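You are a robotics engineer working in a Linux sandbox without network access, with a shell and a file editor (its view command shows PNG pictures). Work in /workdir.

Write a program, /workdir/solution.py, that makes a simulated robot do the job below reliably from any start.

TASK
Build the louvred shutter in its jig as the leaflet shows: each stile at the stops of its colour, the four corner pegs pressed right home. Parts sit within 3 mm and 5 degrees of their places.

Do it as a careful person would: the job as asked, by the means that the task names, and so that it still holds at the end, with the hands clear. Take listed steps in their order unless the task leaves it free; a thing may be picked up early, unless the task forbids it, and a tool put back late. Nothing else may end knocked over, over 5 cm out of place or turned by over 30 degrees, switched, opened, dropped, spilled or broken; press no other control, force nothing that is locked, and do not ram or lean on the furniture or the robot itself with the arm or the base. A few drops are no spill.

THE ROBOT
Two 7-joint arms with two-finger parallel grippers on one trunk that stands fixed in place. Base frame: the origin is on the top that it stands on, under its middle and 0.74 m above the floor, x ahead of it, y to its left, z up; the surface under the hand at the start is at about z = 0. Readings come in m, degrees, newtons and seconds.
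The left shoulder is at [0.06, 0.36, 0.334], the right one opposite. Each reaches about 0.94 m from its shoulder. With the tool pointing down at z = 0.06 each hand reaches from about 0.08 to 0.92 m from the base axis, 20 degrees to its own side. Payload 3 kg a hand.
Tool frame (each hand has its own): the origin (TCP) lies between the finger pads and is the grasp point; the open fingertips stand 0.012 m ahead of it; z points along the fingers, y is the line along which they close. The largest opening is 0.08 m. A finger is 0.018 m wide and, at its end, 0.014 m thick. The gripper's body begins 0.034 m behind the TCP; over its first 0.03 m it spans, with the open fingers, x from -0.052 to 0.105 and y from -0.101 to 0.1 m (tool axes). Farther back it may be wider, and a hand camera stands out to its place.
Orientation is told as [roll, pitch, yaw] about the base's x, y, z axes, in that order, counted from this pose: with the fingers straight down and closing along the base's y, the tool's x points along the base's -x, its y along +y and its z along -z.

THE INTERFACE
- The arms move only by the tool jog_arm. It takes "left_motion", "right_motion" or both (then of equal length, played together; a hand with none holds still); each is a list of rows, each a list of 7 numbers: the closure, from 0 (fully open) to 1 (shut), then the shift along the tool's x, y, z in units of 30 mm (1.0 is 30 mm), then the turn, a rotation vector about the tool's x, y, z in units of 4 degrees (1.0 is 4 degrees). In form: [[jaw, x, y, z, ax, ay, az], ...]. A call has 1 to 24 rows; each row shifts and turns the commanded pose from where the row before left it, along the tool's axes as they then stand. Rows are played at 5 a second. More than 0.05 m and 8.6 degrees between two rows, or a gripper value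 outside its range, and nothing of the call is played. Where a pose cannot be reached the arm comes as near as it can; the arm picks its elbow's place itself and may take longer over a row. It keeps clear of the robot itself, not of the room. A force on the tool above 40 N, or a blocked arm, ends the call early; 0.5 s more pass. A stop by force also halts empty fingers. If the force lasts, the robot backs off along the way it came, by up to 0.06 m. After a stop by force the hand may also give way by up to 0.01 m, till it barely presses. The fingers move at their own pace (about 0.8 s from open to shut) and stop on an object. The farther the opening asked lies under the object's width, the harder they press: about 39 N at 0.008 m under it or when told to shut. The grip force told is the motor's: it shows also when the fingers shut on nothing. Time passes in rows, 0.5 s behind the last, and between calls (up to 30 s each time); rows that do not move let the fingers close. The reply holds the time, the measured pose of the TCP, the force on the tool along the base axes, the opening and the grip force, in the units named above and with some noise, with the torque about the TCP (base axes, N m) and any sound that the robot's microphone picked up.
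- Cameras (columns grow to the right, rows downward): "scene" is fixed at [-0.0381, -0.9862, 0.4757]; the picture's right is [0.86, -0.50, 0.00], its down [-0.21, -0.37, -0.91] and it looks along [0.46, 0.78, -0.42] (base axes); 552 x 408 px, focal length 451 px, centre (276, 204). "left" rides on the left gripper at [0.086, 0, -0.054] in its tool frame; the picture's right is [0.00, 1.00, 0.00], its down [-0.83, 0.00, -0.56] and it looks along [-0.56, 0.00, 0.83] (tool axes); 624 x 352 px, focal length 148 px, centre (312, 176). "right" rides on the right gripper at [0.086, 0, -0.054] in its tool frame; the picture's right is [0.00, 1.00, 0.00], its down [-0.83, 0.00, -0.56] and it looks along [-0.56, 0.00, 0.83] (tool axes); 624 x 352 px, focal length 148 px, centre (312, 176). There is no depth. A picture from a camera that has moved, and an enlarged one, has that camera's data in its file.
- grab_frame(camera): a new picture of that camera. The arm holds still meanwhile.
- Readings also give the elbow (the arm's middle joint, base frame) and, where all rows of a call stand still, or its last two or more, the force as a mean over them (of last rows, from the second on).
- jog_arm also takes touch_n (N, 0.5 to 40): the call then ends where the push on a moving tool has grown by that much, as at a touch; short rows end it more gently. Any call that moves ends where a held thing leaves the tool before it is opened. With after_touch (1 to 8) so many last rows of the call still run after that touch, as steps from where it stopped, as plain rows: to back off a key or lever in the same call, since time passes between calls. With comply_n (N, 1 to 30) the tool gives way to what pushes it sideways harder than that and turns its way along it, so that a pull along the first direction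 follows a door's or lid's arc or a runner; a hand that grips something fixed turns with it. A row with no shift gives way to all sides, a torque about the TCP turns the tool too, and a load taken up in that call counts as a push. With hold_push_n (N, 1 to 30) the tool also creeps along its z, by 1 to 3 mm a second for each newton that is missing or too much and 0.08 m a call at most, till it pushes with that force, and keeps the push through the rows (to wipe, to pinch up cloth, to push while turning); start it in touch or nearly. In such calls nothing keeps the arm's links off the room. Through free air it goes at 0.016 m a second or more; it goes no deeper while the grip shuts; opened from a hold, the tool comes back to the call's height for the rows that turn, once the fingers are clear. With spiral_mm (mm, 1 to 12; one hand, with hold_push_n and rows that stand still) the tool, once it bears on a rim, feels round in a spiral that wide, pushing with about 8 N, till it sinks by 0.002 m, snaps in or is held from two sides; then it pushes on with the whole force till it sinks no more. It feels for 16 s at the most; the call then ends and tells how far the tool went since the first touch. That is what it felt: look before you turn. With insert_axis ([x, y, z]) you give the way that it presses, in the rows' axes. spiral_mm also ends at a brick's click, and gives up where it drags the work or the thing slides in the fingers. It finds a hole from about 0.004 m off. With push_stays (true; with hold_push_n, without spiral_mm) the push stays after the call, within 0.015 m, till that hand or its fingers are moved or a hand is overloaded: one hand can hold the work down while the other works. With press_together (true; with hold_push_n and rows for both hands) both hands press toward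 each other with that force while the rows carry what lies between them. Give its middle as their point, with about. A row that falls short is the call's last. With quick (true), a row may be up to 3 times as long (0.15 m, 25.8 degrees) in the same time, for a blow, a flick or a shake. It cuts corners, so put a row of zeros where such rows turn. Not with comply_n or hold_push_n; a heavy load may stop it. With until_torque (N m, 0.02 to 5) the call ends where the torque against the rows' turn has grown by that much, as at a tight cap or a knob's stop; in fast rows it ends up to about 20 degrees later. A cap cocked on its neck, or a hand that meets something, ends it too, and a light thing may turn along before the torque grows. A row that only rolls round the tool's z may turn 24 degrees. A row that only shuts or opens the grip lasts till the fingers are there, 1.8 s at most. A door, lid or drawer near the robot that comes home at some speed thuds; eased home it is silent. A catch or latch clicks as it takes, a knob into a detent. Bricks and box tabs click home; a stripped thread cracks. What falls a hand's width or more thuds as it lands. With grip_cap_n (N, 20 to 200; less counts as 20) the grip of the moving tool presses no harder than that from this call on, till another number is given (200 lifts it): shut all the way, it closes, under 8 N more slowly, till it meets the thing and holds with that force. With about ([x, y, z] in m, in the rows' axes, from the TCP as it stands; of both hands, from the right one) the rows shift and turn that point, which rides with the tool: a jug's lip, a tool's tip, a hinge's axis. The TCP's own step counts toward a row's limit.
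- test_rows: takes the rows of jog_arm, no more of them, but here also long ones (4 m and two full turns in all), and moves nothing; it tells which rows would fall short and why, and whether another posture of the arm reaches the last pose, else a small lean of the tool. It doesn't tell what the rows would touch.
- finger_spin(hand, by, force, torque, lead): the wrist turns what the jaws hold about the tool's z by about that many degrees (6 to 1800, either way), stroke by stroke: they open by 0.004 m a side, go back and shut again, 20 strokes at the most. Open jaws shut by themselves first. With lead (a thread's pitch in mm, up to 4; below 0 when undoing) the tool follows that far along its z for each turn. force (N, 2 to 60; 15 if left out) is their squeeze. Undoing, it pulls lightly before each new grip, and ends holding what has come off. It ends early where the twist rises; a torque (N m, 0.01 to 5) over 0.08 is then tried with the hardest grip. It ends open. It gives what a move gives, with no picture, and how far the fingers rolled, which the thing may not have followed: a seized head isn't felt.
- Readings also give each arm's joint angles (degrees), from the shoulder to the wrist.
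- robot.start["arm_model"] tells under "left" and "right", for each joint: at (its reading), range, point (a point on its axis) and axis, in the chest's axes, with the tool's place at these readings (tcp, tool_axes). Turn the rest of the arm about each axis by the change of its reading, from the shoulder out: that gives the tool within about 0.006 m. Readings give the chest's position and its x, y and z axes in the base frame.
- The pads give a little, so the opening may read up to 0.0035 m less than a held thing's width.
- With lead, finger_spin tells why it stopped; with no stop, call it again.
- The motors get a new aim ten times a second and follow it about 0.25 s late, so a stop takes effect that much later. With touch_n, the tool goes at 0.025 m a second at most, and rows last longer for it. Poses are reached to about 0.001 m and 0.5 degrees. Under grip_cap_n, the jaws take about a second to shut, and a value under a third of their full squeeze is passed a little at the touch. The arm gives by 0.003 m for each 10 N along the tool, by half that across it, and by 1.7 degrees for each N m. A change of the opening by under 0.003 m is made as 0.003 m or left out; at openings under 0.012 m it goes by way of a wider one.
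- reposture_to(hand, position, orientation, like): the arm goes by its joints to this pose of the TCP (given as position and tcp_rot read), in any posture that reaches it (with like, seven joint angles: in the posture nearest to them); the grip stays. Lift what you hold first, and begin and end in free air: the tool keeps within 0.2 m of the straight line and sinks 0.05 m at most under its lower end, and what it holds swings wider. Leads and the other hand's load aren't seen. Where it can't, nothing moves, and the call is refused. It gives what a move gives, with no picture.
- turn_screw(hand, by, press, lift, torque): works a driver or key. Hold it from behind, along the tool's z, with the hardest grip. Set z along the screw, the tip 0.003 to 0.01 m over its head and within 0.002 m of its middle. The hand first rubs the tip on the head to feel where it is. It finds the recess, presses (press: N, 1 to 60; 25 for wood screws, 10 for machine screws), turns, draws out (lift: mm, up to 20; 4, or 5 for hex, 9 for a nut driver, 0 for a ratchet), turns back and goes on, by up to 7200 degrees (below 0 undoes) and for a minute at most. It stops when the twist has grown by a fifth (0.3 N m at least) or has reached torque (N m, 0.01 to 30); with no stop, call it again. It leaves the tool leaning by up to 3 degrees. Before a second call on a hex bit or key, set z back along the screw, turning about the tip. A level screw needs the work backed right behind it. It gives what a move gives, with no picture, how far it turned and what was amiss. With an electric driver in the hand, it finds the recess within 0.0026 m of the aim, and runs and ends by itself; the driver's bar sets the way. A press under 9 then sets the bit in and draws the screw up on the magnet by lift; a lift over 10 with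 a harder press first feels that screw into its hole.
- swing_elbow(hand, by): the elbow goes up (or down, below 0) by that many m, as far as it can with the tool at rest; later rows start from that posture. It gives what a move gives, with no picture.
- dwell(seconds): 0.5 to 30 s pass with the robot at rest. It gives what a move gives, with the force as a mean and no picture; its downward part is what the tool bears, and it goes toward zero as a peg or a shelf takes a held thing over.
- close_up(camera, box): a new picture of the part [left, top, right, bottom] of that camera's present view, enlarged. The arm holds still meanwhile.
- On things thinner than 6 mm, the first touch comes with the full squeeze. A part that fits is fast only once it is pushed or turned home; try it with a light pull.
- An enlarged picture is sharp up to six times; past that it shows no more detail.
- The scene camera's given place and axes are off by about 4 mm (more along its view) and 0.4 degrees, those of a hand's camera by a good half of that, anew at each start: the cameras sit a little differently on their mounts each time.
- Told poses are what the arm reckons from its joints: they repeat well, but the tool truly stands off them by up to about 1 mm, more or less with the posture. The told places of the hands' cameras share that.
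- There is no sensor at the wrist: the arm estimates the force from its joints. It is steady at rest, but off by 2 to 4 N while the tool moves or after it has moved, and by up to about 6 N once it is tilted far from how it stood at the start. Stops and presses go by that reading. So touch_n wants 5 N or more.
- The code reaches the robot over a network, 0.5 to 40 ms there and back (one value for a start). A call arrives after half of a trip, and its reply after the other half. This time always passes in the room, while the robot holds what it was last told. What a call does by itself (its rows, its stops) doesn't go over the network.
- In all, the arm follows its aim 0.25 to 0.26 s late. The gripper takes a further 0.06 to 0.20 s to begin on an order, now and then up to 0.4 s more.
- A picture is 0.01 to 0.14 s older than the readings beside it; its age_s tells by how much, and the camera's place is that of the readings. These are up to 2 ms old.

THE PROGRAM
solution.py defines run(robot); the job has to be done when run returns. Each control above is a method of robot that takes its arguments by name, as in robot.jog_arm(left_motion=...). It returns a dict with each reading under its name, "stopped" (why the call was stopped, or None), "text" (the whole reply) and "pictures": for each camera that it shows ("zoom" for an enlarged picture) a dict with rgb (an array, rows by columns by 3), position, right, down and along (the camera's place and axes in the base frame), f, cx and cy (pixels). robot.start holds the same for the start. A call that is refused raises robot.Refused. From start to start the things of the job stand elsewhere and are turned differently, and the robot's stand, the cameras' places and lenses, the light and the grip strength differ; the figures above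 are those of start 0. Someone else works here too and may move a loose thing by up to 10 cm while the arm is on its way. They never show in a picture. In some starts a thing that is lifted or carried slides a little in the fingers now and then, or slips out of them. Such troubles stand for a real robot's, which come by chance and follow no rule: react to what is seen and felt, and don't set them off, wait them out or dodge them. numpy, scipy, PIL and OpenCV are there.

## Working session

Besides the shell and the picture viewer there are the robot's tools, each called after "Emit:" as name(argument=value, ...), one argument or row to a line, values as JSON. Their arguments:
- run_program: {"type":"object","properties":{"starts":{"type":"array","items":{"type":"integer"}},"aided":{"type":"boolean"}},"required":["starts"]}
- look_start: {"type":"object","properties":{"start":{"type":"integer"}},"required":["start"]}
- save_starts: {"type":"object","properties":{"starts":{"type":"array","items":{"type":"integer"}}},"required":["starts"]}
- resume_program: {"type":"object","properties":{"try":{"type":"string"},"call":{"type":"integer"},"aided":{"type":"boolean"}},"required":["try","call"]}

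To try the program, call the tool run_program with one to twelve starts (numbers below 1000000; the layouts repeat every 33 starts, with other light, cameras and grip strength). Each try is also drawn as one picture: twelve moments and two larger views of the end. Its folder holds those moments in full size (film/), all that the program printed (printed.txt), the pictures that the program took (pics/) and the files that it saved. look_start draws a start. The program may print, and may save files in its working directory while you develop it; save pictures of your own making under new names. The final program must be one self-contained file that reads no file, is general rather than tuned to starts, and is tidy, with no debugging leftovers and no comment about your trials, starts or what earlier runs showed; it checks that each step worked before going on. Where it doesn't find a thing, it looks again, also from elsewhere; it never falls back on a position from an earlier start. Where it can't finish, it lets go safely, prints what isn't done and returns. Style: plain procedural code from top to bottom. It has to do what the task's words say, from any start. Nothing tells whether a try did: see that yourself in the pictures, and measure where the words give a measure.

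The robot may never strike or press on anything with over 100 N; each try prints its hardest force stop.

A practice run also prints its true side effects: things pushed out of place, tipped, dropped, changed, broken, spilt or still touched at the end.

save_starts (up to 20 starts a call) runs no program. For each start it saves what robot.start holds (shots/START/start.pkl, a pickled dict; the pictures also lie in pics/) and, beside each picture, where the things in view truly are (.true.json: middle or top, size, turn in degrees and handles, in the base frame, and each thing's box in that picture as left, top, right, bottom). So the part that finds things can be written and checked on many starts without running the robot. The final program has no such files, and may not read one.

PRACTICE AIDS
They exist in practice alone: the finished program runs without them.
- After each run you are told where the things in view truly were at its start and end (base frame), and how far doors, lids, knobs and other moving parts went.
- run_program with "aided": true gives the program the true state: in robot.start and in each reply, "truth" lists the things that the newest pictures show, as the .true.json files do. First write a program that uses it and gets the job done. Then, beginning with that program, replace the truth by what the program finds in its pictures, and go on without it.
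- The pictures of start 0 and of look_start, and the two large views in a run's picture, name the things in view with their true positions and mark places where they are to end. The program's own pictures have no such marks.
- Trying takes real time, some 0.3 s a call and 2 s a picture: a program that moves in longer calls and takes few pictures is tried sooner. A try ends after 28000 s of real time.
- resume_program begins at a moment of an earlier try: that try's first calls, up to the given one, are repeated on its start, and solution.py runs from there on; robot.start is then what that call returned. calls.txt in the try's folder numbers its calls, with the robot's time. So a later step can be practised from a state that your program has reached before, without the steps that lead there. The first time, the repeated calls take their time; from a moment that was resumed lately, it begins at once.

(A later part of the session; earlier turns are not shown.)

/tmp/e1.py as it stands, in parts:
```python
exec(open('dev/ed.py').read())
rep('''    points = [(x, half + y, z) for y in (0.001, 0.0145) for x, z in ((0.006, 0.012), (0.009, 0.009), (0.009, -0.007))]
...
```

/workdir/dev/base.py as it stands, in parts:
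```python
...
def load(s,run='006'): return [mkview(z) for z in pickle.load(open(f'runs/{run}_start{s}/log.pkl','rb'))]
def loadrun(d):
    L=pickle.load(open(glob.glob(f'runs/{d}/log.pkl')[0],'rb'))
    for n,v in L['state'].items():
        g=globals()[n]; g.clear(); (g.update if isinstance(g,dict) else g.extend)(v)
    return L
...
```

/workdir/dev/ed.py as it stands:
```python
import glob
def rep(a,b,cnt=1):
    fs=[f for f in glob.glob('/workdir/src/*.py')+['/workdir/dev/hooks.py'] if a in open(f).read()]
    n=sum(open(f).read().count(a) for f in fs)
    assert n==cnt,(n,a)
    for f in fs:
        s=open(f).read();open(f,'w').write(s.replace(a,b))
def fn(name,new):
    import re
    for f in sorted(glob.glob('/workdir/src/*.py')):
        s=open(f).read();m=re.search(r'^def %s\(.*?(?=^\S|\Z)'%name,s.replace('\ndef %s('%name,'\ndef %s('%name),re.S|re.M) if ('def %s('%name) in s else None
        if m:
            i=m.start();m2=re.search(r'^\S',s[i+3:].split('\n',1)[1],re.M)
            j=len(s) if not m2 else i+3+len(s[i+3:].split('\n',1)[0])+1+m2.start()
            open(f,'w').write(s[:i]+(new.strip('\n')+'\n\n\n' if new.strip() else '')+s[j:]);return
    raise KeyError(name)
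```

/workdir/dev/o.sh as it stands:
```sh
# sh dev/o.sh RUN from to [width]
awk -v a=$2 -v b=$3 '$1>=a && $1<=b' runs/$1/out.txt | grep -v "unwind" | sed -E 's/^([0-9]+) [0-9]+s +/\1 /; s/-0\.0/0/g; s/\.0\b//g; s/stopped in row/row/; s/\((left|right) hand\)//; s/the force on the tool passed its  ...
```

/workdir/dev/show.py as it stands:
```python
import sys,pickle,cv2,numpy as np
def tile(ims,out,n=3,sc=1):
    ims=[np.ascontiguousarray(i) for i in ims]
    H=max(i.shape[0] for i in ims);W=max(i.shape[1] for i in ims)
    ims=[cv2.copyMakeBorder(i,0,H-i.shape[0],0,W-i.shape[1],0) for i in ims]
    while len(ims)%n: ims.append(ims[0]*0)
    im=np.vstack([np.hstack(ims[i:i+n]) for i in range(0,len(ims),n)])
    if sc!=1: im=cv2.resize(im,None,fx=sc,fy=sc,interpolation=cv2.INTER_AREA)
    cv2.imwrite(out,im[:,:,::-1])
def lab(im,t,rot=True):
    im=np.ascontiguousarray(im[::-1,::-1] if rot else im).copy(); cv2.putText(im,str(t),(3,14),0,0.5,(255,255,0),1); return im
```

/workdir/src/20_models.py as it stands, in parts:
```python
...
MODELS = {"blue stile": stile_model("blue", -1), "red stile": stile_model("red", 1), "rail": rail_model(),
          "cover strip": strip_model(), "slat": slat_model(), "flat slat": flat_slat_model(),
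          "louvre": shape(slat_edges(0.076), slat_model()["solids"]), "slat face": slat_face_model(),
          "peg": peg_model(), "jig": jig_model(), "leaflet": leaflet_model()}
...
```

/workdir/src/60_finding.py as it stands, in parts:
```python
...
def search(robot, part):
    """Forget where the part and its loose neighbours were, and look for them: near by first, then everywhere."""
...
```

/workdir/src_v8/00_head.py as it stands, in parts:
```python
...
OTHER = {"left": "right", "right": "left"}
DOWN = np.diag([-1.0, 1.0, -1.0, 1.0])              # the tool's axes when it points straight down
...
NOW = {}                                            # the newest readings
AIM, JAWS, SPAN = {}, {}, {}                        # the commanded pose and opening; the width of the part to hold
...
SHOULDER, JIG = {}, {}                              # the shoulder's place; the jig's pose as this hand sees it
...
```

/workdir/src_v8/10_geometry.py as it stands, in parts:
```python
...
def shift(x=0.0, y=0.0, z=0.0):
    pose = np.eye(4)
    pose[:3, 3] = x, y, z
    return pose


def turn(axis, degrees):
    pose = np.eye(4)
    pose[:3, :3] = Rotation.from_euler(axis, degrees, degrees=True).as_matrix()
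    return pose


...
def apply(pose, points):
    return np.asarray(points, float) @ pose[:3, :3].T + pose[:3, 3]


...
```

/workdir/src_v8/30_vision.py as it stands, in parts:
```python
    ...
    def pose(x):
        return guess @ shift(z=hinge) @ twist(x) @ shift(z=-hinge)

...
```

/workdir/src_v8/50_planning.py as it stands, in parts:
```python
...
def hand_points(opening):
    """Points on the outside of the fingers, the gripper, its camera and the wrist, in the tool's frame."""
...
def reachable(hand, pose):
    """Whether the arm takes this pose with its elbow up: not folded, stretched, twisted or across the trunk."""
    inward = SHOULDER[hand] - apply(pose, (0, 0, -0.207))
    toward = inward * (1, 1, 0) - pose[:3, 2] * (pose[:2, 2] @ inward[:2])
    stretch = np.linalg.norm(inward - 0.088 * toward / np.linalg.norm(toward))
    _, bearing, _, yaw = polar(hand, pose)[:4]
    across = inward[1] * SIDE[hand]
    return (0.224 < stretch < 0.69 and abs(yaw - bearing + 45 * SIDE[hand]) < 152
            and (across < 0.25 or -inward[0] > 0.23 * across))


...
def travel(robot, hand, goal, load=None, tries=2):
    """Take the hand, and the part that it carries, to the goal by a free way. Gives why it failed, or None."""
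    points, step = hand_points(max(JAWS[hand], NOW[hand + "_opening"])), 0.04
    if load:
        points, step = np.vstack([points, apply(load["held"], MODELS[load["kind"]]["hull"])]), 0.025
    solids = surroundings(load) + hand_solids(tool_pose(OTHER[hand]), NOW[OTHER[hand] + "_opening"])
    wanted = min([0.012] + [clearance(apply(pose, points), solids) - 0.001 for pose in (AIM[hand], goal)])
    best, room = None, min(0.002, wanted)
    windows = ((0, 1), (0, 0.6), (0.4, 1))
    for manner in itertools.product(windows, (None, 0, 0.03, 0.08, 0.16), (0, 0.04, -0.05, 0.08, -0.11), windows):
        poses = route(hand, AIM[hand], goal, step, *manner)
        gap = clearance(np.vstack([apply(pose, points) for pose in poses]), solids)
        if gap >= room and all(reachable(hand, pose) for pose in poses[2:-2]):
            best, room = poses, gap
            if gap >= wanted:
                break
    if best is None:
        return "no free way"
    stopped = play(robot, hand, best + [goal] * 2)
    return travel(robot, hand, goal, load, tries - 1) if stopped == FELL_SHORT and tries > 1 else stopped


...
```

View /workdir/v/a.png

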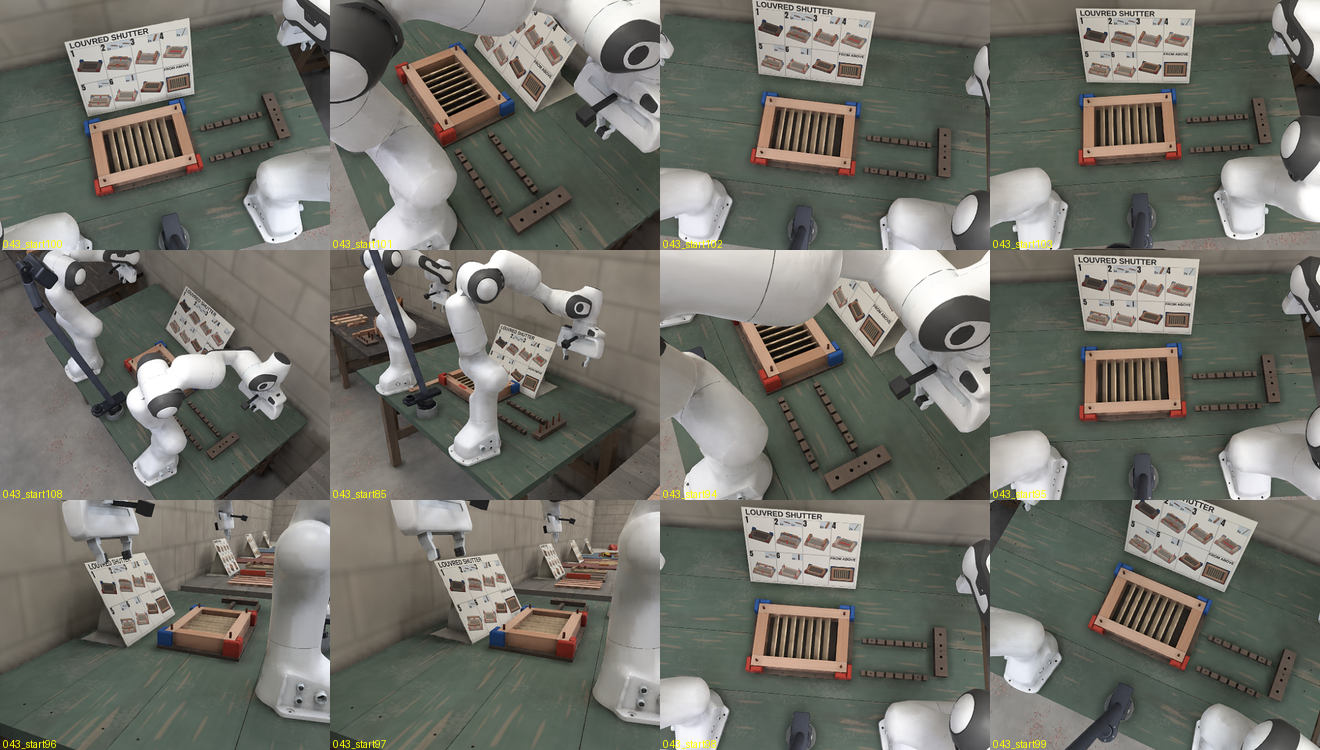

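View /workdir/runs/043_start85/film.png

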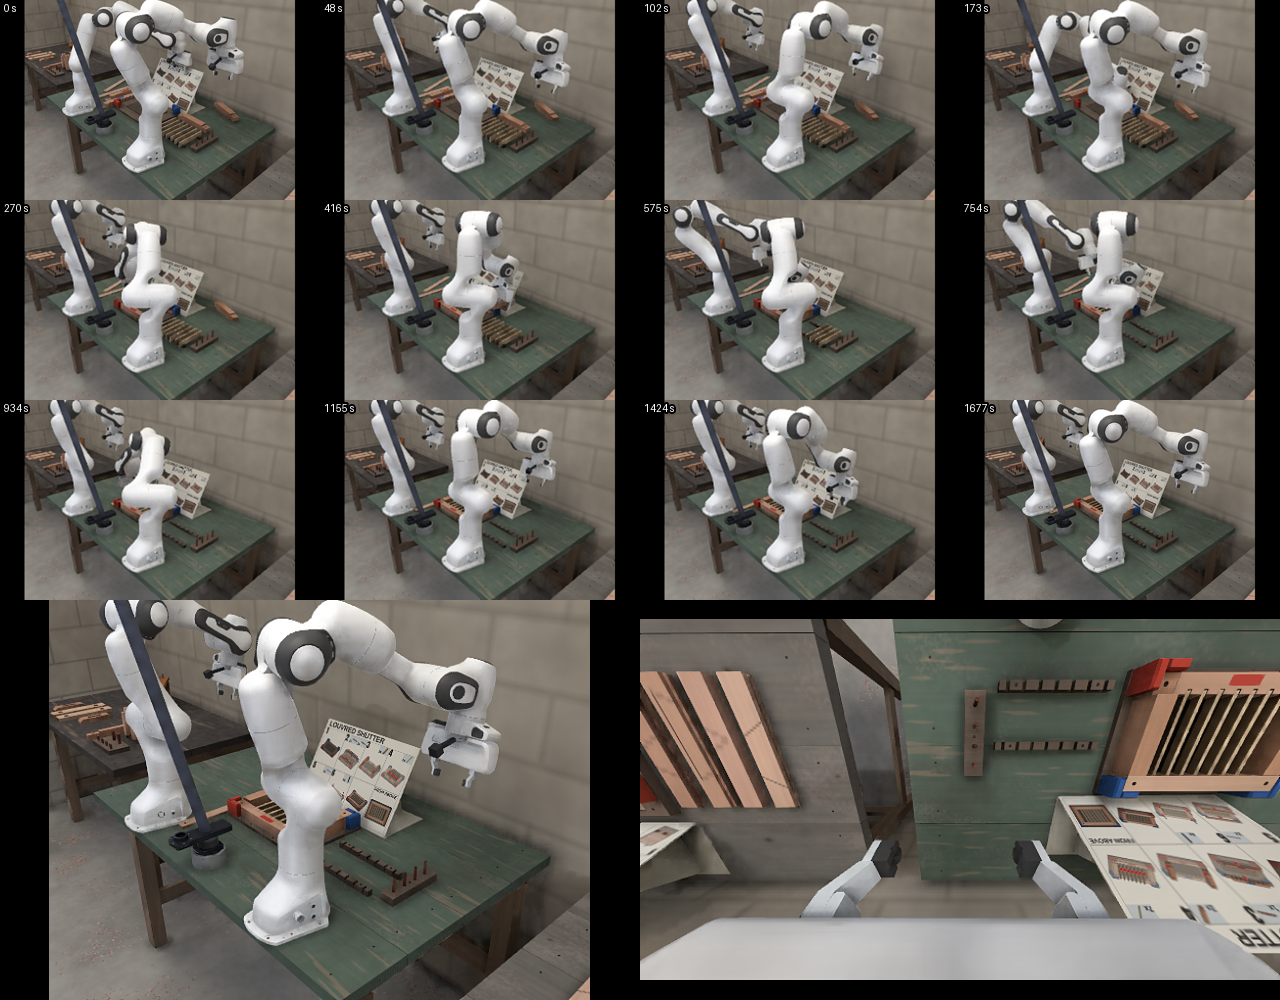

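```bash
cd /workdir && sh dev/o.sh 043_start85 490 625 190 | grep -v "fit#.*sup 0\.[0-4]\|settled" | head -130
```

```text
490 fit#94 blue stile [489, 490] [431.7 30.3 11.9 0 0 -90] d (-0.3 0.4 -0.1 0 0 0) sup 0.84
490 fit#95 red stile [489, 490] [237.3 30.2 11.9 0 0 -90] d (-0.7 0.4 0.1 0 0 0) sup 0.62
490 fit#96 louvre [489, 490] [334.6 -51.6 20.9 35 0 0] d (0 -0.6 0.9 0 0 0) sup 0.99
490 <sits True
490 <install True
490 >install  11
490 >choose_grip cover strip[303.4 425.4 0.1 0 0 0.8] [97 0 47 0 0 -90]
490 <choose_grip <left,[80 0 14 0 0 180],[0 0 0 0 0 180]>
490 >pick  left cover strip[303.4 425.4 0.1 0 0 0.8] [80 0 14 0 0 180]
491 play r 18 [420 -520 320 0 15 0] err (-0.9 -0.6 0 0 0 0) F [-0.3, 1.9, 0.6] o 79.6   q[ 15 -21 -34 137 -16  76 -10]
493 play l 28 [383.4 426.6 70 0 0 -179.2] err (0.5 0.4 -0.5 0.2 0 -0.2) F [-0.1, 1, 0.1] o 47.9   q[  28    5  -35  167   17    9 -203]
495 fit#97 cover strip [494, 495] [303.8 425.2 0 0 -0.1 0.8] d (0.4 -0.2 -0.1 0 -0.1 0) sup 1.00
496 play l 12 [383.8 426.3 35 0 0 -179.2] err (-0.2 1 -0.7 0.2 0 -0.2) F [1.1, 0.3, -0.6] o 47.9 {'touch_n': 12}  
500 play l 9 [383.8 426.3 14 0 0 -179.2] err (-0.2 -0.1 -0.1 0 0.3 0.1) F [0.4, 1.5, -0.8] o 47.9 {'touch_n': 12}  
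501 play l 4 [383.8 426.3 14 0 0 -179.2] err (-0.2 -0.1 -0.1 0 0.3 0.1) F [0.5, 1.8, -0.5] o 35.3   
502 play l 11 [383.8 426.3 64 0 0 -179.2] err (-0.5 0 0 0 0.2 0.1) F [-0.8, 0.1, -2.2] o 35.3   
502 <pick True
502 >place  left cover strip[303.5 425 50 0 -0.1 0.8] [97 0 47 0 0 -90] [0 0 0 0 0 180]
503 play l 29 [432.1 109.6 112.2 0 -0.3 -89.9] err (17.6 92.3 -7.9 2.4 3.9 -46.7) F [-0.6, 1.5, -0.8] o 69.9  row 20 : LIMIT at 50 N 
503 TRAVELFAIL row 20 : LIMIT at 50 N 
503 <place False
504 play l 4 [449.7 201.9 104.3 -4.4 0.4 -136.6] err (-0.2 0.8 0.1 -0.6 -0.9 2.2) F [0.1, 1.2, -1.3] o 76.4   
505 play l 9 [451.6 199.5 144.2 -4.4 0.4 -136.6] err (-0.6 0.9 -0.5 -0.6 -0.9 2.2) F [0.2, 0.6, -1.7] o 76.4   
505 >search  cover strip[391.1 148 89.5 4.4 -0.7 43.3]
505 >spot_fallen  left cover strip 0.3911 0.1480
506 play l 7 [430.1 215.3 248 0 6 -120] err (-3.1 1.5 -1 -0.6 -0.8 2.3) F [-0.6, 0.6, -0.2] o 80   
508 play l 16 [323.8 187 248 0 6 -30] err (-1.5 -2.4 -2.3 -0.8 -1 2) F [0.3, 1.4, -0.6] o 80   q[  7 -36  28 162  20  57 -10]
510 play l 16 [352.1 80.7 248 0 6 60] err (1.5 -1.9 -1.2 -0.3 -1 2.1) F [0, 1.4, -0.4] o 80   q[ -9 -28  52 151  36  52  78]
511 fit#98 BEST of 7 [507, 509, 511] <cover strip[374.8 243.6 1 2.4 0 178.1],1.0000>
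512 play l 12 [400 360 200 0 15 0] err (-8.1 -0.4 -2.1 -0.5 -0.9 2.3) F [0.1, 0.1, -1.5] o 80   
514 play l 20 [402.3 292.8 195.5 0 6 -120] err (0.4 -0.3 -0.4 0.2 -0.1 0.2) F [0.5, 1.6, -0.9] o 80   q[ 20 -22  -9 165 -16  36 -95]
516 play l 16 [325 272.4 195.5 0 6 -30] err (0.3 -0.3 -0.1 0.1 -0.3 -0.2) F [2.3, -0.3, -0.2] o 80   q[ 12 -33   8 172   4  47 -14]
518 play l 16 [345.5 195.1 195.5 0 6 60] err (0.6 0.1 -0.5 0.4 0 0) F [0.1, 0, -0.9] o 80   q[  4 -27  28 166  27  42  68]
519 fit#99 BEST of 12 [515, 517, 519, 507] <cover strip[375 243.9 0.3 0.2 0 178.1],0.9490>
519 <spot_fallen None
519 <search None
519 >choose_grip cover strip[375 243.9 0.3 0.2 0 178.1] [97 0 47 0 0 -90]
519 <choose_grip None
519 >choose_grip cover strip[441.6 543.2 0.2 0 0 22.1] [97 0 47 0 0 -90]
519 <choose_grip <left,[-80 0 14 0 0 0],[0 0 0 0 0 0]>
519 >pick  left cover strip[441.6 543.2 0.2 0 0 22.1] [-80 0 14 0 0 0]
520 play l 14 [367.5 513.1 70 0 0 22.1] err (0.4 1.1 1.3 0.3 -0.2 0.1) F [-0.1, 0.9, -0.6] o 48.1   
522 fit#100 cover strip [521, 522] [441.3 543.3 0 0 -0.1 22.1] d (-0.3 0 -0.1 0 0 0) sup 1.00
523 play l 11 [367.2 513.1 35 0 0 22.1] err (1 1.2 0.8 0.3 -0.2 0.1) F [0.6, 0.4, 0] o 48.1 {'touch_n': 12}  
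527 play l 9 [367.2 513.1 14 0 0 22.1] err (0 0.1 -0.2 -0.1 0.1 0.1) F [0.3, 0.3, 0.4] o 48.1 {'touch_n': 12}  
528 play l 4 [367.2 513.1 14 0 0 22.1] err (0 0.1 -0.2 0 0.1 0.1) F [0.1, 0.1, 0.4] o 35.3   
529 play l 11 [367.2 513.1 64 0 0 22.1] err (0.6 -0.2 -0.8 -0.1 0.2 0.1) F [-1.1, 0.8, -2.2] o 35.3   
529 <pick True
529 >place  left cover strip[441.8 543.1 49.3 0 0.1 22.1] [97 0 47 0 0 -90] [0 0 0 0 0 0]
532 play l 51 [432.1 109.8 112.1 0 0.1 -89.9] err (-0.2 0.1 -2.2 0 -0.3 -0.1) F [0.4, 1.5, -0.3] o 35.3   q[ 21   9  12 148  -5  24 -52]
534 fit#101 cover strip [533, 534] [431.9 29.7 95.9 0.3 0 -90.1] d (-0.1 -0.2 -0.2 0 0 0) sup 0.99
535 play l 8 [432.5 110 77.2 0 0.1 -89.9] err (-0.2 -0.4 -1.6 0 -0.3 -0.1) F [0.2, 2.4, -0.8] o 35.3   
538 play l 10 [432.5 110 60.2 0 0.1 -89.9] err (0.1 0.1 0.7 -0.2 -0.3 0) F [-0.6, 0.3, -0.6] o 35.3 {'touch_n': 8}  
539 play l 4 [432.5 110 60.2 0 0.1 -89.9] err (0.2 0.1 0.9 0 -0.2 0) F [0.1, 0.2, 0.7] o 42.4   
540 play l 9 [432.5 109.9 100.2 0 0.1 -89.9] err (-0.5 0.3 0.2 0 -0.2 0) F [0.3, 1.1, -1.3] o 42.4   
540 <place True
540 >sits  left cover strip[432.2 29.8 47.3 0 0 -90] [97 0 47 0 0 -90]
541 play l 17 [447.8 30.1 165.8 0 22 0] err (0 0.2 0.3 0.1 -0.1 0) F [0.5, 2.4, -2.1] o 80   q[ 30  16   7 121  12  61  29]
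543 fit#102 cover strip [542, 543] [433 29.8 47.2 0.1 0 -90] d (0.5 0 -0.1 0 -0.1 0) sup 0.90
543 <sits True
543 <install True
543 >install  12
543 >choose_grip cover strip[375 243.9 0.3 0.2 0 178.1] [-97 0 47 0 0 -90]
543 <choose_grip None
543 >fish_out  cover strip[375 243.9 0.3 0.2 0 178.1]
543 <fish_out False
543 >slide  cover strip[375 243.9 0.3 0.2 0 178.1] [-97 0 47 0 0 -90]
544 play l 20 [420 520 320 0 15 0] err (-1 -0.5 1 0.2 -0.1 -0.1) F [0.1, -0.1, -1.4] o 80   q[ -1 -19 -19 137 -11  75 -14]
545 play r 10 [400 -360 200 0 15 0] err (-1 -0.5 0.3 0 0 0) F [1.8, -0.4, 1.7] o 79.6   
548 play r 25 [375 243.9 82.3 0 0 88.1] err (-0.7 0.2 0 0.1 0.2 -0.3) F [1.7, -0.2, 1.2] o 0   q[ 43  44  22  95 -21  45 -13]
552 play r 26 [375 243.9 16.3 0 0 88.1] err (-0.3 0.7 6.2 0.1 0.2 0.3) F [-0.9, -1.2, 3.9] o 0 {'touch_n': 6} row 24 : TOUCH 
553 play r 17 [243.2 254.2 19 0 0 88.1] err (1.3 0.9 3.1 0 -0.1 -0.1) F [1.6, -1.2, 9] o 0 {'touch_n': 25}  
554 play r 12 [243.2 254.2 79 0 0 88.1] err (0 -0.1 -1.1 -0.1 -0.2 -0.2) F [-0.1, 2.1, -0.3] o 0   
554 >search  cover strip[244.5 255.1 0.1 0.2 0.1 178]
554 >spot_fallen  left cover strip 0.2445 0.2551
556 play r 33 [420 -520 320 0 15 0] err (-3.2 -0.4 0 -0.2 -0.2 0.1) F [-0.5, 1.2, 0] o 79.2   q[ -9 -18 -12 138  -9  75 -16]
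557 play l 16 [295.9 166.5 238 0 50 -60] err (-2.2 0.3 -0.4 0.2 -0.2 -0.1) F [2.7, 1.8, -0.7] o 80   q[ 30  -2  16 138 -10  94 -10]
559 play l 13 [224.2 255.2 260 0 20 0] err (-2.1 0 0.2 0.2 0.2 -0.2) F [1.9, 0.4, -1.4] o 80   
561 play l 13 [295.6 343.8 238 0 50 60] err (-0.9 0.7 0 0.2 -0.1 -0.1) F [0.5, -1.4, -1.2] o 80   
562 fit#103 BEST of 3 [558, 560, 562] <cover strip[245.7 254.5 0.3 -1.6 -0.1 0.7],0.9728>
563 play l 24 [246.8 164.5 181.2 0 50 -90] err (-2.3 0.9 -0.7 0.3 -0.1 0) F [0.8, 1.8, 0.4] o 80   q[ 38  -4  24 151 -20  80 -16]
565 play l 12 [324.8 209.7 181.2 0 50 -30] err (-1.9 0.4 -0.5 0.4 -0.1 -0.2) F [2.7, 0.9, -0.6] o 80   
567 play l 16 [291.5 332.8 181.2 0 50 60] err (-1.2 0.4 -0.1 -0.1 -0.1 -0.4) F [-0.6, -1, -1.6] o 80   q[ -4 -16 -14 164  29  74  24]
568 fit#104 BEST of 12 [564, 566, 568, 558] <cover strip[245.5 254.7 -0.5 0.9 -0.1 0.7],0.8585>
568 <spot_fallen None
568 <search None
568 <slide True
568 >choose_grip cover strip[245.5 254.7 -0.5 0.9 -0.1 0.7] [-97 0 47 0 0 -90]
568 <choose_grip <right,[-80 0 14.8 0 12 0],[0 0 0 0 0 180]>
568 >pick  right cover strip[245.5 254.7 -0.5 0.9 -0.1 0.7] [-80 0 14.8 0 12 0]
569 play l 14 [420 520 320 0 15 0] err (-1.9 -0.7 0.9 0.2 -0.2 0.1) F [0, 1, -1.8] o 80   
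571 play r 34 [165.4 253.6 70 0 11.9 0.7] err (12.4 -4.8 1.4 -0.2 0.1 -0.3) F [0.2, -0.3, 0.9] o 48.3  the arm fell short q[ 56  38  21 108  -2  39  76]
572 play r 3 [165.4 253.6 70 0 11.9 0.7] err (12.7 -4.9 1.6 -0.2 0.2 -0.3) F [0.1, -0.4, 0.9] o 48.3  the arm fell short 
572 TRAVELFAIL the arm fell short [165.4 253.6 70 0 11.9 0.7]
572 TRAVELFAIL the arm fell short [165.4 253.6 70 0 11.9 0.7]
572 <pick False
573 play r 9 [186.5 248.9 110.7 -0.2 12.1 0.4] err (-0.2 0.5 -0.2 0 -0.1 0) F [-0.5, 0.1, -0.4] o 48.3   
573 >search  cover strip[245.5 254.7 -0.5 0.9 -0.1 0.7]
573 >spot_fallen  left cover strip 0.2455 0.2547
575 play r 33 [420 -520 320 0 15 0] err (-0.2 0 0 0 -0.5 0.3) F [0.5, 0.9, 1.6] o 80   q[-13 -18  -8 138  -8  74 -18]
576 play l 16 [296.8 166.1 238 0 50 -60] err (-1.5 0.1 -1 0.1 -0.3 -0.2) F [2.9, 2, -1.1] o 80   q[ 30  -2  17 138 -10  93 -10]
578 play l 13 [225.1 254.8 260 0 20 0] err (-2 -0.2 -1.2 0.4 -0.2 -0.3) F [0.8, 1.4, -0.5] o 80   
580 play l 13 [296.5 343.4 238 0 50 60] err (-1.3 0.2 -0.5 0.3 -0.3 -0.3) F [0, -1.4, -1.2] o 80   
581 fit#105 BEST of 3 [577, 579, 581] <cover strip[245.7 254.5 0.3 -0.8 -0.1 0.7],0.9933>
582 play l 24 [246.8 164.4 181.2 0 50 -90] err (-2.1 -0.3 -0.8 0.3 -0.3 -0.4) F [3.6, 2.3, -1] o 80   q[ 36  -4  26 151 -21  80 -16]
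584 play l 12 [324.7 209.6 181.2 0 50 -30] err (-1.6 -0.2 -0.7 0.2 -0.1 -0.4) F [1.6, -0.1, -1.4] o 80   
586 play l 16 [291.5 332.7 181.2 0 50 60] err (-1.2 0 -0.4 -0.1 -0.3 -0.5) F [0.9, -0.6, -1.6] o 80   q[ -5 -16 -13 164  30  74  24]
587 fit#106 BEST of 12 [583, 585, 587, 577] <cover strip[245.7 254.7 -0.6 1.1 0 0.7],0.8586>
587 <spot_fallen None
587 <search None
587 >choose_grip cover strip[245.7 254.7 -0.6 1.1 0 0.7] [-97 0 47 0 0 -90]
587 <choose_grip <right,[-80 0 14.8 0 -12 180],[0 0 0 0 0 0]>
587 >pick  right cover strip[245.7 254.7 -0.6 1.1 0 0.7] [-80 0 14.8 0 -12 180]
588 play l 14 [420 520 320 0 15 0] err (-1.2 -1 1 0.2 -0.1 -0.3) F [1.2, 0.4, -0.6] o 80   
590 play r 40 [165.6 253.6 70 0 -12 -179.3] err (4.2 -1.3 1.3 0.2 -0.5 -1.3) F [1.1, -0.7, 0.4] o 48.1   q[ 34  49  46 107 -33  44 -83]
592 fit#107 cover strip [591, 592] [244.2 254.9 -0.5 1.1 0 0.8] d (-1.5 0.2 0.1 0 0 0) sup 0.96
593 play r 11 [164.1 253.7 35.2 0 -12 -179.2] err (5.9 -1.9 25.5 0.2 -0.5 -1.5) F [0.9, 0.8, 1.3] o 48.1 {'touch_n': 12} the arm fell short 
593 <pick False
594 play r 9 [178 251.6 99.9 -0.2 -11.5 179.3] err (0.1 0.2 0.4 0 0 0) F [-0.9, 0.3, 1] o 48.1   
594 >search  cover strip[244.2 254.9 -0.5 1.1 0 0.8]
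594 >spot_fallen  left cover strip 0.2442 0.2549
596 play r 28 [400 -360 200 0 15 0] err (1.2 0.8 0.7 -0.1 -0.3 0) F [-0.4, 0.5, 1] o 80   q[-15 -16  15 155   5  56  -4]
598 play r 10 [420 -520 320 0 15 0] err (0.5 0.2 -1 0.1 0.2 0.1) F [0.4, -0.7, 0.7] o 80   
599 play l 16 [295.5 166.3 238 0 50 -60] err (-1.9 -0.4 -1 0.2 -0.3 -0.3) F [2.9, 1.6, 0.7] o 80   q[ 28  -2  19 138 -10  93 -10]
601 play l 13 [223.8 255 260 0 20 0] err (-1.7 -0.1 -0.7 -0.1 -0.3 -0.4) F [1.7, 1.9, -0.1] o 80   
603 play l 13 [295.2 343.6 238 0 50 60] err (-0.9 -0.9 0.4 0.3 -0.2 -0.4) F [-0.9, -1.6, -2.4] o 80   
604 fit#108 BEST of 3 [600, 602, 604] <cover strip[245.6 254.2 0.4 4.3 0.1 -179.3],0.9932>
605 play l 24 [244.9 164.6 181.3 0 50 -90] err (-1.5 -0.4 -0.7 0.3 -0.1 -0.2) F [1.5, 1.4, 0.5] o 80   q[ 36  -4  26 151 -20  80 -16]
607 play l 12 [322.9 209.8 181.3 0 50 -30] err (-1.6 -0.5 -0.7 0.4 -0.1 -0.4) F [2.9, -0.3, -1.1] o 80   
609 play l 16 [289.6 332.9 181.3 0 50 60] err (-0.6 -0.6 -0.6 0.3 -0.2 -0.3) F [-0.3, -1.2, -2.6] o 80   q[ -5 -16 -13 164  30  74  24]
```

```bash
cd /workdir && sh dev/o.sh 043_start85 169 268 160 | grep -v "fit#.*sup 0\.[0-4]\|play . 6 " | head -70
```

```text
169 fit#39 red stile [168, 169] [238 29.5 12.1 0 -0.1 -90] d (0 -0.4 0 -0.1 0 0) sup 0.95
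169 <sits True
169 <install True
169 >install  2
169 >choose_grip rail[432.2 -308.4 -0.1 0 0 88.9] [0 150 12 0 0 0]
169 <choose_grip <right,[0 0 40 0 0 0],[0 0 0 0 0 180]>
169 >pick  right rail[432.2 -308.4 -0.1 0 0 88.9] [0 0 40 0 0 0]
170 play l 19 [420 520 320 0 15 0] err (2.2 -0.6 -0.4 0.2 0.2 -0.3) F [-0.1, -0.3, -1.1] o 79.8   q[ -2 -18 -18 137 -11  75 -15]
171 play r 16 [432.2 -308.4 74.9 0 0 88.9] err (-0.6 -0.3 0.1 0.1 0.2 -0.2) F [0.7, -0.9, 2.2] o 52.1   q[ 20   7 -10 160   6  13 -85]
173 fit#40 rail [172, 173] [432.4 -308.7 -0.2 0 -0.1 88.9] d (0.2 -0.3 -0.1 0.1 0 0) sup 0.92
174 play r 7 [432.4 -308.7 60.8 0 0 88.9] err (-0.3 -0.3 0.2 0.1 0.1 0.2) F [0.1, -0.1, 1.4] o 52.1 {'touch_n': 12}  
175 settled (-0.3 -0.3 0.2 0.1 0.1 0.2)
176 play r 9 [432.4 -308.7 39.8 0 0 88.9] err (-0.1 -0.3 0.4 0.1 0.1 0.2) F [0.5, -0.4, 1.5] o 52.1 {'touch_n': 12}  
177 play r 4 [432.4 -308.7 39.8 0 0 88.9] err (-0.2 -0.3 0.4 0.1 0.1 0.2) F [1.1, -0.3, 1.3] o 39.7   
178 play r 11 [432.4 -308.7 90 0 0 88.9] err (-0.2 -0.3 0.5 0.1 0.1 0.2) F [-0.2, 0.7, -0.1] o 39.7   
178 <pick True
178 >place  right rail[432.2 -308.7 50.1 0 0 88.9] [0 150 12 0 0 0] [0 0 0 0 0 180]
180 play r 35 [335.1 179.9 128.3 0.1 -0.1 -179.8] err (-1.1 -0.9 0.2 0.2 0.2 -0.1) F [1.3, -1.9, -1.2] o 39.7   q[  45   27   18  115  -13   40 -109]
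182 fit#41 rail [181, 182] [333.4 179.4 87.9 -0.1 -0.1 179.9] d (-0.2 0.3 -0.2 -0.1 -0.1 0) sup 0.86
182 >dip_in  right rail[333.4 179.4 87.9 -0.1 -0.1 179.9] [334.9 180.2 11.9 0 0 -180] [-0.  1.  0.]
183 play r 7 [336.4 177.3 99.5 0 2.8 -179.8] err (-1.3 -0.6 0.2 0 0.4 0.2) F [0.2, 0.3, 0.1] o 39.7   
184 settled (0.1 -0.4 0.5 0 -0.3 0.2)
185 play r 9 [336.4 177.3 86 0 2.8 -179.8] err (0.7 -0.4 -0.4 0 -0.3 0.2) F [0.1, -0.4, 0.4] o 39.7 {'touch_n': 8}  
185 >touch_off  right [336.4 177.3 86 0 2.8 -179.8] [-1. -0. -0.]
186 play r 3 [332.7 177.3 86 0 2.8 -179.8] err (0.9 0 0.4 0 -0.3 0.2) F [-0.3, -1.8, -1.1] o 39.7   
187 play r 3 [332 177.3 86 0 2.8 -179.8] err (1 -0.4 0.7 0 -0.4 0.1) F [3.4, -0.5, -0.9] o 39.7   
188 play r 3 [331.3 177.3 86 0 2.8 -179.8] err (1.7 -0.6 0.5 0.1 -0.4 0) F [4.2, 0.1, 0] o 39.7   
188 <touch_off 0.0034
189 play r 8 [334.3 177.3 80 0 -0.2 -179.8] err (-1 0.5 3.2 -0.7 -1 0) F [-0.1, -0.5, -0.1] o 39.7 {'touch_n': 8} row 7 : TOUCH 
192 settled (0.5 1.1 3.2 0.3 -0.1 -0.1)
193 >touch_off  right [335 177.3 80 0 -0.2 -179.8] [-0.  1.  0.]
194 play r 3 [335 181 80 0 -0.2 -179.8] err (-0.7 -1.4 -5.8 0.2 0.8 0.2) F [1.2, 1.1, 0.7] o 39.7   
195 play r 3 [335 181.7 80 0 -0.2 -179.8] err (-0.6 -2.1 -5.5 0.1 0.7 0.2) F [1.1, 1, 0.7] o 39.7   
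195 <touch_off 0.0023
196 <dip_in [334.5 180.4 11.9 0 0 -179.8]
197 play r 14 [335 180 51.5 0 -0.2 -179.6] err (-0.8 -0.9 7 0.1 0.6 -0.2) F [0, 0.6, 1.5] o 39.7 {'touch_n': 8} row 10 : TOUCH 
210 play r 22 [335 180 128.5 0 -0.2 -179.6] err (-0.7 -1 -69.2 0 0.2 -0.3) F [2.2, 1.6, -2] o 39.7  row 6 : LIMIT at 49 N 
212 fit#42 rail [211, 212] [336 179 18 -0.1 3.1 -179.9] d (2.4 -0.3 -0.7 0.1 -3.3 0.2) sup 0.86
212 >dip_in  right rail[336 179 18 -0.1 3.1 -179.9] [334.9 180.2 11.9 0 0 -180] [-0.  1.  0.]
213 play r 9 [336.4 177.7 100.2 0.1 -0.5 -179.9] err (-2.2 1.5 -39.7 0.2 -0.1 0.1) F [1.4, 1.8, 1.3] o 39.9  row 4 : LIMIT at 47 N 
213 settled (-2.2 1.5 -39.7 0.2 -0.1 0.1)
214 play r 13 [336.4 177.7 86.7 0.1 -0.5 -179.9] err (-0.8 0.3 -1 -0.2 0.1 0.6) F [-0.7, 1.3, -2.4] o 39.7 {'touch_n': 8}  
214 >touch_off  right [336.4 177.7 86.7 0.1 -0.5 -179.9] [-1. -0. -0.]
215 play r 3 [332.7 177.7 86.7 0.1 -0.5 -179.9] err (1.1 0.8 -0.5 -0.1 -0.2 0.5) F [5, 2.2, -3.1] o 39.7   
216 play r 3 [332 177.7 86.7 0.1 -0.5 -179.9] err (1.8 0.8 -0.5 -0.1 -0.2 0.5) F [6.1, 1.9, -2.5] o 39.7   
216 <touch_off 0.0026
217 play r 8 [335.1 177.7 80.7 0.1 -3.5 -179.9] err (0.3 0 0 -0.5 0 0.1) F [0.1, 0, 1.7] o 39.7 {'touch_n': 8}  
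220 settled (0 0.7 -0.4 -0.2 0 -0.1)
221 >touch_off  right [335.8 177.7 80.7 0.1 -3.5 -179.9] [-0.  1.  0.]
222 play r 3 [335.8 181.4 80.7 0.1 -3.5 -179.9] err (-0.2 -1 -1.6 -0.4 0.3 0) F [-0.4, -3.9, -0.7] o 39.7   
223 play r 3 [335.8 182.1 80.7 0.1 -3.5 -179.9] err (-0.1 -1.6 -1.4 -0.6 0.3 0) F [-1.5, -6.1, -1.1] o 39.7   
223 <touch_off 0.0028
224 <dip_in [335.3 180.9 11.9 0 0 -180]
225 play r 14 [335.8 180.9 52.2 0.1 -3.5 -180] err (-0.2 -0.4 11.3 -0.2 0.2 0) F [0, -0.2, -0.3] o 39.7 {'touch_n': 8} row 9 : TOUCH 
231 play r 8 [335.5 180.3 52.2 0.1 -3.5 -180] err (-0.3 0.1 9.4 0 -0.3 0) F [-2, -3, 0.5] o 39.7 {'touch_n': 8} row 3 : TOUCH 
237 play r 7 [335.1 179.9 52.2 0.1 -3.5 -180] err (-0.1 0.4 7.2 0.1 -0.2 0) F [-2.9, -2.5, 1.9] o 39.9 {'touch_n': 8} row 4 : TOUCH 
244 play r 22 [335.8 180.9 129.2 0.1 -3.5 -180] err (0.6 -0.7 0 0.1 0.1 0) F [0.9, -0.3, -2] o 39.7   q[  40   29   23  113  -12   42 -110]
246 fit#43 rail [245, 246] [337 180.4 87.7 0 2.5 -180] d (1.1 0.2 -0.2 -0.1 -2.6 0.1) sup 0.84
246 >dip_in  right rail[337 180.4 87.7 0 2.5 -180] [334.9 180.2 11.9 0 0 -180] [-0.  1.  0.]
247 play r 7 [337.1 177.4 100.4 0 -3.1 180] err (0.7 -0.6 -0.1 0.3 0.1 0) F [0.7, 0.1, -0.1] o 39.7   
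248 settled (-0.2 0.1 0.3 0 -0.2 0)
249 play r 9 [337.1 177.4 86.9 0 -3.1 180] err (-0.5 0.2 0.5 0 -0.2 0) F [0.4, 0.2, 0.8] o 39.7 {'touch_n': 8}  
249 >touch_off  right [337.1 177.4 86.9 0 -3.1 180] [-1. -0. -0.]
250 play r 3 [333.4 177.4 86.9 0 -3.1 180] err (0.2 -0.1 -0.1 0 -0.2 0) F [1.3, 0, -1.1] o 39.7   
251 play r 3 [332.7 177.4 86.9 0 -3.1 180] err (0.8 -0.3 0.4 0 -0.5 -0.1) F [3.4, 0.3, -1.4] o 39.7   
252 play r 3 [332 177.4 86.9 0 -3.1 180] err (1.5 -0.3 0.4 0 -0.5 -0.1) F [3.3, 0.3, -1.4] o 39.7   
252 <touch_off 0.0036
253 play r 8 [334.8 177.4 80.9 0 -6.1 180] err (0.4 -0.4 0.2 0 -0.3 0) F [2.4, -0.7, -1] o 39.7 {'touch_n': 8}  
256 settled (-0.3 -0.5 0.3 0 -0.3 0)
257 >touch_off  right [335.5 177.4 80.9 0 -6.1 180] [-0.  1.  0.]
```

```bash
cd /workdir && cat > dev/pv.py <<'E'
exec(open('dev/base.py').read())
import re,collections
R=collections.defaultdict(list);ok=[];short=[]
for d in [x for a in sys.argv[1:] for x in sorted(glob.glob(f'runs/{a}*'))]:
    L=loadrun(d[5:]);want=False;g=None;last=None
    for l in open(d+'/out.txt'):
        m=re.search(r'>pick .*\] \[(\S+)',l)
        if m: g=float(m.group(1))
        if '>place' in l: want=True;last=None
        m=re.search(r'^(\d+) .*fit#\d+ (cover strip|\w+ stile|rail) .* d \((.*)\) sup (\S+)',l)
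        if m and want and m.group(2) in cur:
            v=np.array(m.group(3).split(),float);R[m.group(2)].append((round(float(np.hypot(v[3],v[4])),1),float(v[2]),g,d[5:],m.group(1),m.group(4)));want=False
        if '>place' in l: cur=l
        if '<place' in l: want=False
        m=re.search(r'^(\d+) .*play (\w) \d+ \[(.*?)\] err \((.*?)\)',l)
        if m and ('touch_n' not in l or 'short' in l) and 'stopped' not in l:
            v=np.array(m.group(3).split(),float);e=np.array(m.group(4).split(),float);T=shift(*(v[:3]+e[:3])/1000)@turn('xyz',v[3:])@DOWN
            P=apply(T,hand_points(0.04));h='left' if m.group(2)=='l' else 'right'
            r=[round(float(np.linalg.norm(P[:,:2]-SHOULDER[k][:2],axis=1).min()*1000)) for k in (h,OTHER[h])]
            (short if 'fell short' in l else ok).append((r,d[5:],m.group(1),round(float(np.linalg.norm(e[:3])))))
for k,v in R.items(): print(k,len(v),sorted(v)[::-1][:7])
for i in (0,1): print('ok',sorted(ok,key=lambda x:x[0][i])[:8]);print('short',sorted(short,key=lambda x:x[0][i])[:14:2])
E
python3 dev/pv.py 032 035 041 042 043
```

```text
blue stile 60 [(11.5, 0.5, 0.0, '035_start65', '124', '0.95'), (11.5, -4.0, 0.0, '043_start103', '114', '0.38'), (0.5, 0.3, 0.0, '043_start95', '161', '0.91'), (0.5, 0.1, 0.0, '035_start62', '108', '0.89'), (0.4, 0.7, 0.0, '035_start71', '108', '0.80'), (0.4, 0.4, 0.0, '043_start97', '111', '0.97'), (0.4, 0.3, 0.0, '035_start67', '113', '0.87')]
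red stile 60 [(11.0, -0.3, 0.0, '042_start92', '163', '0.95'), (9.5, 0.0, 0.0, '035_start63', '167', '0.95'), (9.3, -0.0, 0.0, '043_start96', '150', '0.95'), (0.6, -0.0, 0.0, '042_start83', '146', '0.91'), (0.5, 0.2, 0.0, '032_start47', '137', '0.90'), (0.4, 0.7, 0.0, '041_start71', '141', '0.87'), (0.4, 0.7, 0.0, '032_start50', '172', '0.90')]
rail 121 [(2.5, -0.3, 0.0, '042_start85', '197', '0.73'), (0.4, 0.0, 0.0, '041_start74', '221', '0.86'), (0.4, -0.2, 0.0, '035_start66', '182', '0.89'), (0.3, -0.1, 0.0, '041_start72', '225', '0.82'), (0.3, -0.2, 0.0, '043_start108', '211', '0.97'), (0.2, 0.3, 0.0, '041_start71', '210', '1.00'), (0.2, 0.3, -45.0, '032_start52', '212', '1.00')]
cover strip 119 [(9.7, -0.8, 0.0, '035_start69', '434', '0.99'), (9.6, -1.3, 0.0, '043_start102', '432', '0.99'), (8.0, -3.3, 20.0, '042_start85', '668', '0.99'), (0.6, 0.7, 0.0, '035_start67', '437', '0.90'), (0.5, 0.7, 0.0, '042_start91', '698', '0.98'), (0.2, 0.1, 0.0, '043_start103', '543', '1.00'), (0.2, -0.1, 0.0, '043_start97', '454', '0.99')]
ok [([120, 539], '043_start85', '559', 2), ([120, 539], '043_start85', '601', 2), ([121, 539], '043_start85', '578', 2), ([122, 539], '043_start85', '630', 1), ([122, 538], '043_start85', '657', 2), ([129, 700], '043_start85', '807', 2), ([134, 642], '042_start90', '369', 1), ([138, 752], '043_start108', '409', 2)]
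short [([250, 701], '035_start62', '134', 5), ([286, 600], '043_start108', '389', 129), ([385, 774], '043_start85', '801', 203), ([507, 102], '043_start85', '701', 23), ([510, 96], '043_start85', '720', 18), ([512, 103], '043_start85', '619', 19), ([514, 98], '043_start85', '670', 17)]
ok [([522, 86], '043_start85', '590', 5), ([515, 86], '043_start85', '740', 2), ([521, 87], '043_start85', '642', 6), ([515, 87], '043_start85', '772', 0), ([515, 87], '043_start85', '774', 0), ([514, 88], '043_start85', '766', 5), ([517, 91], '043_start85', '747', 0), ([516, 91], '043_start85', '775', 0)]
short [([515, 86], '043_start85', '746', 53), ([514, 87], '043_start85', '773', 72), ([520, 95], '043_start85', '572', 14), ([510, 96], '043_start85', '720', 18), ([516, 97], '043_start85', '614', 17), ([514, 98], '043_start85', '670', 17), ([523, 102], '043_start85', '622', 43)]
```

```bash
cd /workdir && python3 - <<'E'
exec(open('dev/ed.py').read())
rep('''    """Take the hand, and the part that it carries, to the goal by a free way. Gives why it failed, or None."""
    points, step = hand_points(max(JAWS[hand], NOW[hand + "_opening"])), 0.04
    if load:
        points, step = np.vstack([points, apply(load["held"], MODELS[load["kind"]]["hull"])]), 0.025
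''','''    """Take the hand, and the part that it carries, to the goal by a free way. Gives why it failed, or None.

    A long part is raised first, so that its far end clears the jig even when it hangs aslant in the fingers.
    """
    points, step = hand_points(max(JAWS[hand], NOW[hand + "_opening"])), 0.04
    rises = (None, 0, 0.03, 0.08, 0.16)
    if load:
        hull = apply(load["held"], MODELS[load["kind"]]["hull"])
        points, step, lever = np.vstack([points, hull]), 0.025, np.linalg.norm(hull, axis=1).max()
        if lever > 0.16:
            rises = np.add(rises[1:], 0.2 * (lever - 0.17))
''')
rep('''itertools.product(windows, (None, 0, 0.03, 0.08, 0.16), (0, 0.04''','''itertools.product(windows, rises, (0, 0.04''')
rep('''    """Whether the arm takes this pose with its elbow up: not folded, stretched, twisted or across the trunk."""''',
'''    """Whether the arm takes this pose with its elbow up: not folded, stretched, twisted or close to the other one."""''')
rep('''            and (across < 0.25 or -inward[0] > 0.23 * across))''','''            and (across < 0.25 or -inward[0] > 0.23 * across)
            and np.hypot(*(pose[:2, 3] - SHOULDER[OTHER[hand]][:2])) > 0.22)''')
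E
cat dev/mkres.sh dev/e1.py; sh dev/o.sh 043_start108 385 405 170 | grep -v "fit#.*sup 0\.[0-2]\|settled" | head -50
```

```text
# mkres.sh RUN CALL exp.py [more.py] : solution.py = src + hooks + state of RUN (parts as at CALL) + experiment (defines _run)
cd /workdir; python3 - "$1" "$2" > dev/_state.py <<'P'
import pickle,base64,sys
L=pickle.load(open(f'runs/{sys.argv[1]}/log.pkl','rb'));S=L['state']
S['PARTS']=L['views'][max(i for i in L['views'] if i<=int(sys.argv[2]))]['parts']
print('_STATE=%r'%base64.b64encode(pickle.dumps(S)))
P
shift; shift; sh dev/build.sh dev/res.py dev/_state.py $@
def _peg(robot):
    ts = [t for t in NOW.get('truth', []) if t['name'] == 'corner peg' and t['centre'][0] < 0.33 and t['centre'][1] > 0]
    cs = [t for t in NOW.get('truth', []) if t['name'] == 'cover strip' and t['centre'][0] < 0.4]
    return (ts[0]['centre'], ts[0]['tilt'], ts[0]['yaw'], cs[0]['centre']) if ts and cs else None
def _run(robot):
    _restore(robot, _STATE); h = 'right'
    note(robot.grab_frame(camera=h))
    base = AIM[h]; rng = np.random.default_rng(_SEED); low = shift(z=-0.005) @ base
    for i in range(_COUNT):
        d = np.r_[rng.normal(0, 0.0005, 2), _LIFT[i % len(_LIFT)] + (0.002 if i == 0 else 0)]
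        up = shift(*d) @ low
        _play(robot, h, straight(AIM[h], up, 0.003) + [up] * 3)
        before = _peg(robot)
        JAWS[h] = 0.015; r = _play(robot, h, [AIM[h]] * 4)
        p = _peg(robot); _P('CYCLE', i, d * 1000, before, '->', p, r or '')
        if p is None or p[1] > 12 or p[0][2] < 0.047: break
        low = shift(z=-0.002) @ base
        _play(robot, h, [low] * 3)
        JAWS[h] = 0; _play(robot, h, [low] * 4)
    picture(robot, 'right', [(0.238, 0.16, 0.04), (0.238, 0.2, 0.1)])
_SEED, _COUNT, _LIFT = 2, 360, (0.0, 0.003, -0.001, 0.008)
385 play l 4 [383.8 10 212.3 -47 23.6 -4.7] err (-0.4 0.3 -0.5 -0.4 -0.2 -0.3) F [0.8, 2.8, -0.4] o 5.4   
386 play r 4 [340.1 -7.1 222 -45 -20 180] err (-2.1 0.4 -1.5 0 -0.3 0.1) F [1.4, 1.2, 5.7] o 36.3   
387 play r 9 [349.8 -35.4 248.6 -45 -20 180] err (-5.1 5.5 -7.1 0 -0.3 0.1) F [0.6, 5.2, 2.6] o 36.3   
388 play l 11 [395.6 45.5 245.5 -47 23.6 -4.7] err (0.1 0.4 -0.4 -0.3 0 -0.1) F [0.2, 0.2, -1.9] o 5.4   
389 play r 28 [400 -360 200 0 15 0] err (11 127.9 11.6 -6.3 -23.8 69) F [2.2, 1.9, 2.9] o 36.3  the arm fell short q[ -70  -21   88  136 -162  -33  118]
390 play r 14 [400 -360 200 0 15 0] err (11.4 123.3 10.7 -6.7 -23.7 67.3) F [2.5, 2.1, 3.2] o 36.3  the arm fell short 
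390 TRAVELFAIL the arm fell short [400 -360 200 0 15 0]
390 TRAVELFAIL the arm fell short [400 -360 200 0 15 0]
392 play r 10 [420 -520 320 0 15 0] err (-0.6 0.4 0.6 -0.1 0.2 -0.3) F [0.3, 3.3, 1.5] o 36.3   
392 <pick True
392 >place  left slat[388.3 22.9 223.7 -45.3 19.7 0.1] [0 -17.3 20.1 35 0 0] [0 0 0 0 0 0]
393 play l 19 [334.3 -23.8 96.5 20.9 6 1.7] err (-0.4 0.2 -0.4 -0.2 -0.1 0) F [-0.4, 0.6, -1.4] o 5.4   q[ 46  21  10 127 -12  54  66]
393 SIDE none [0 0 0 0 0 0]
396 play l 6 [359.1 -23 96.5 20.9 6 1.7] err (-0.1 -0.6 0.3 -0.2 0 0) F [-0.9, 1.1, -2.2] o 5.4   
396 SIDE none [0 0 0 0 0 0]
398 <place False
398 >put_down  left slat[359.2 -12.2 66.6 20.8 0.1 -0.1] <[289.6 -246.6 8.2 0 0 0],[289.6 -246.6 8.2 0 0 180],[289.4 -212.6 8.2 0 0 0],[289.4 -212.6 8.2 0 0 180],[289.6 -
399 play l 16 [289.4 -280.6 120.4 -0.2 6.2 -0.5] err (0 0.2 0.9 -0.3 -0.2 -0.2) F [-0.5, 1.3, -1.8] o 5.4   q[55 40 16 94 -6 49 72]
404 play l 41 [289.4 -280.6 12 -0.2 6.2 -0.5] err (-0.1 -0.9 28.6 -0.3 -0.2 0.3) F [-0.5, 0.6, -0.8] o 5.4 {'touch_n': 8} row 7 : TOUCH 
404 <put_down None
405 play l 4 [289.3 -281.5 40.6 -0.5 6 -0.2] err (-0.6 0.4 0 0 0 0) F [-0.6, 0.3, -1] o 13.2   
```

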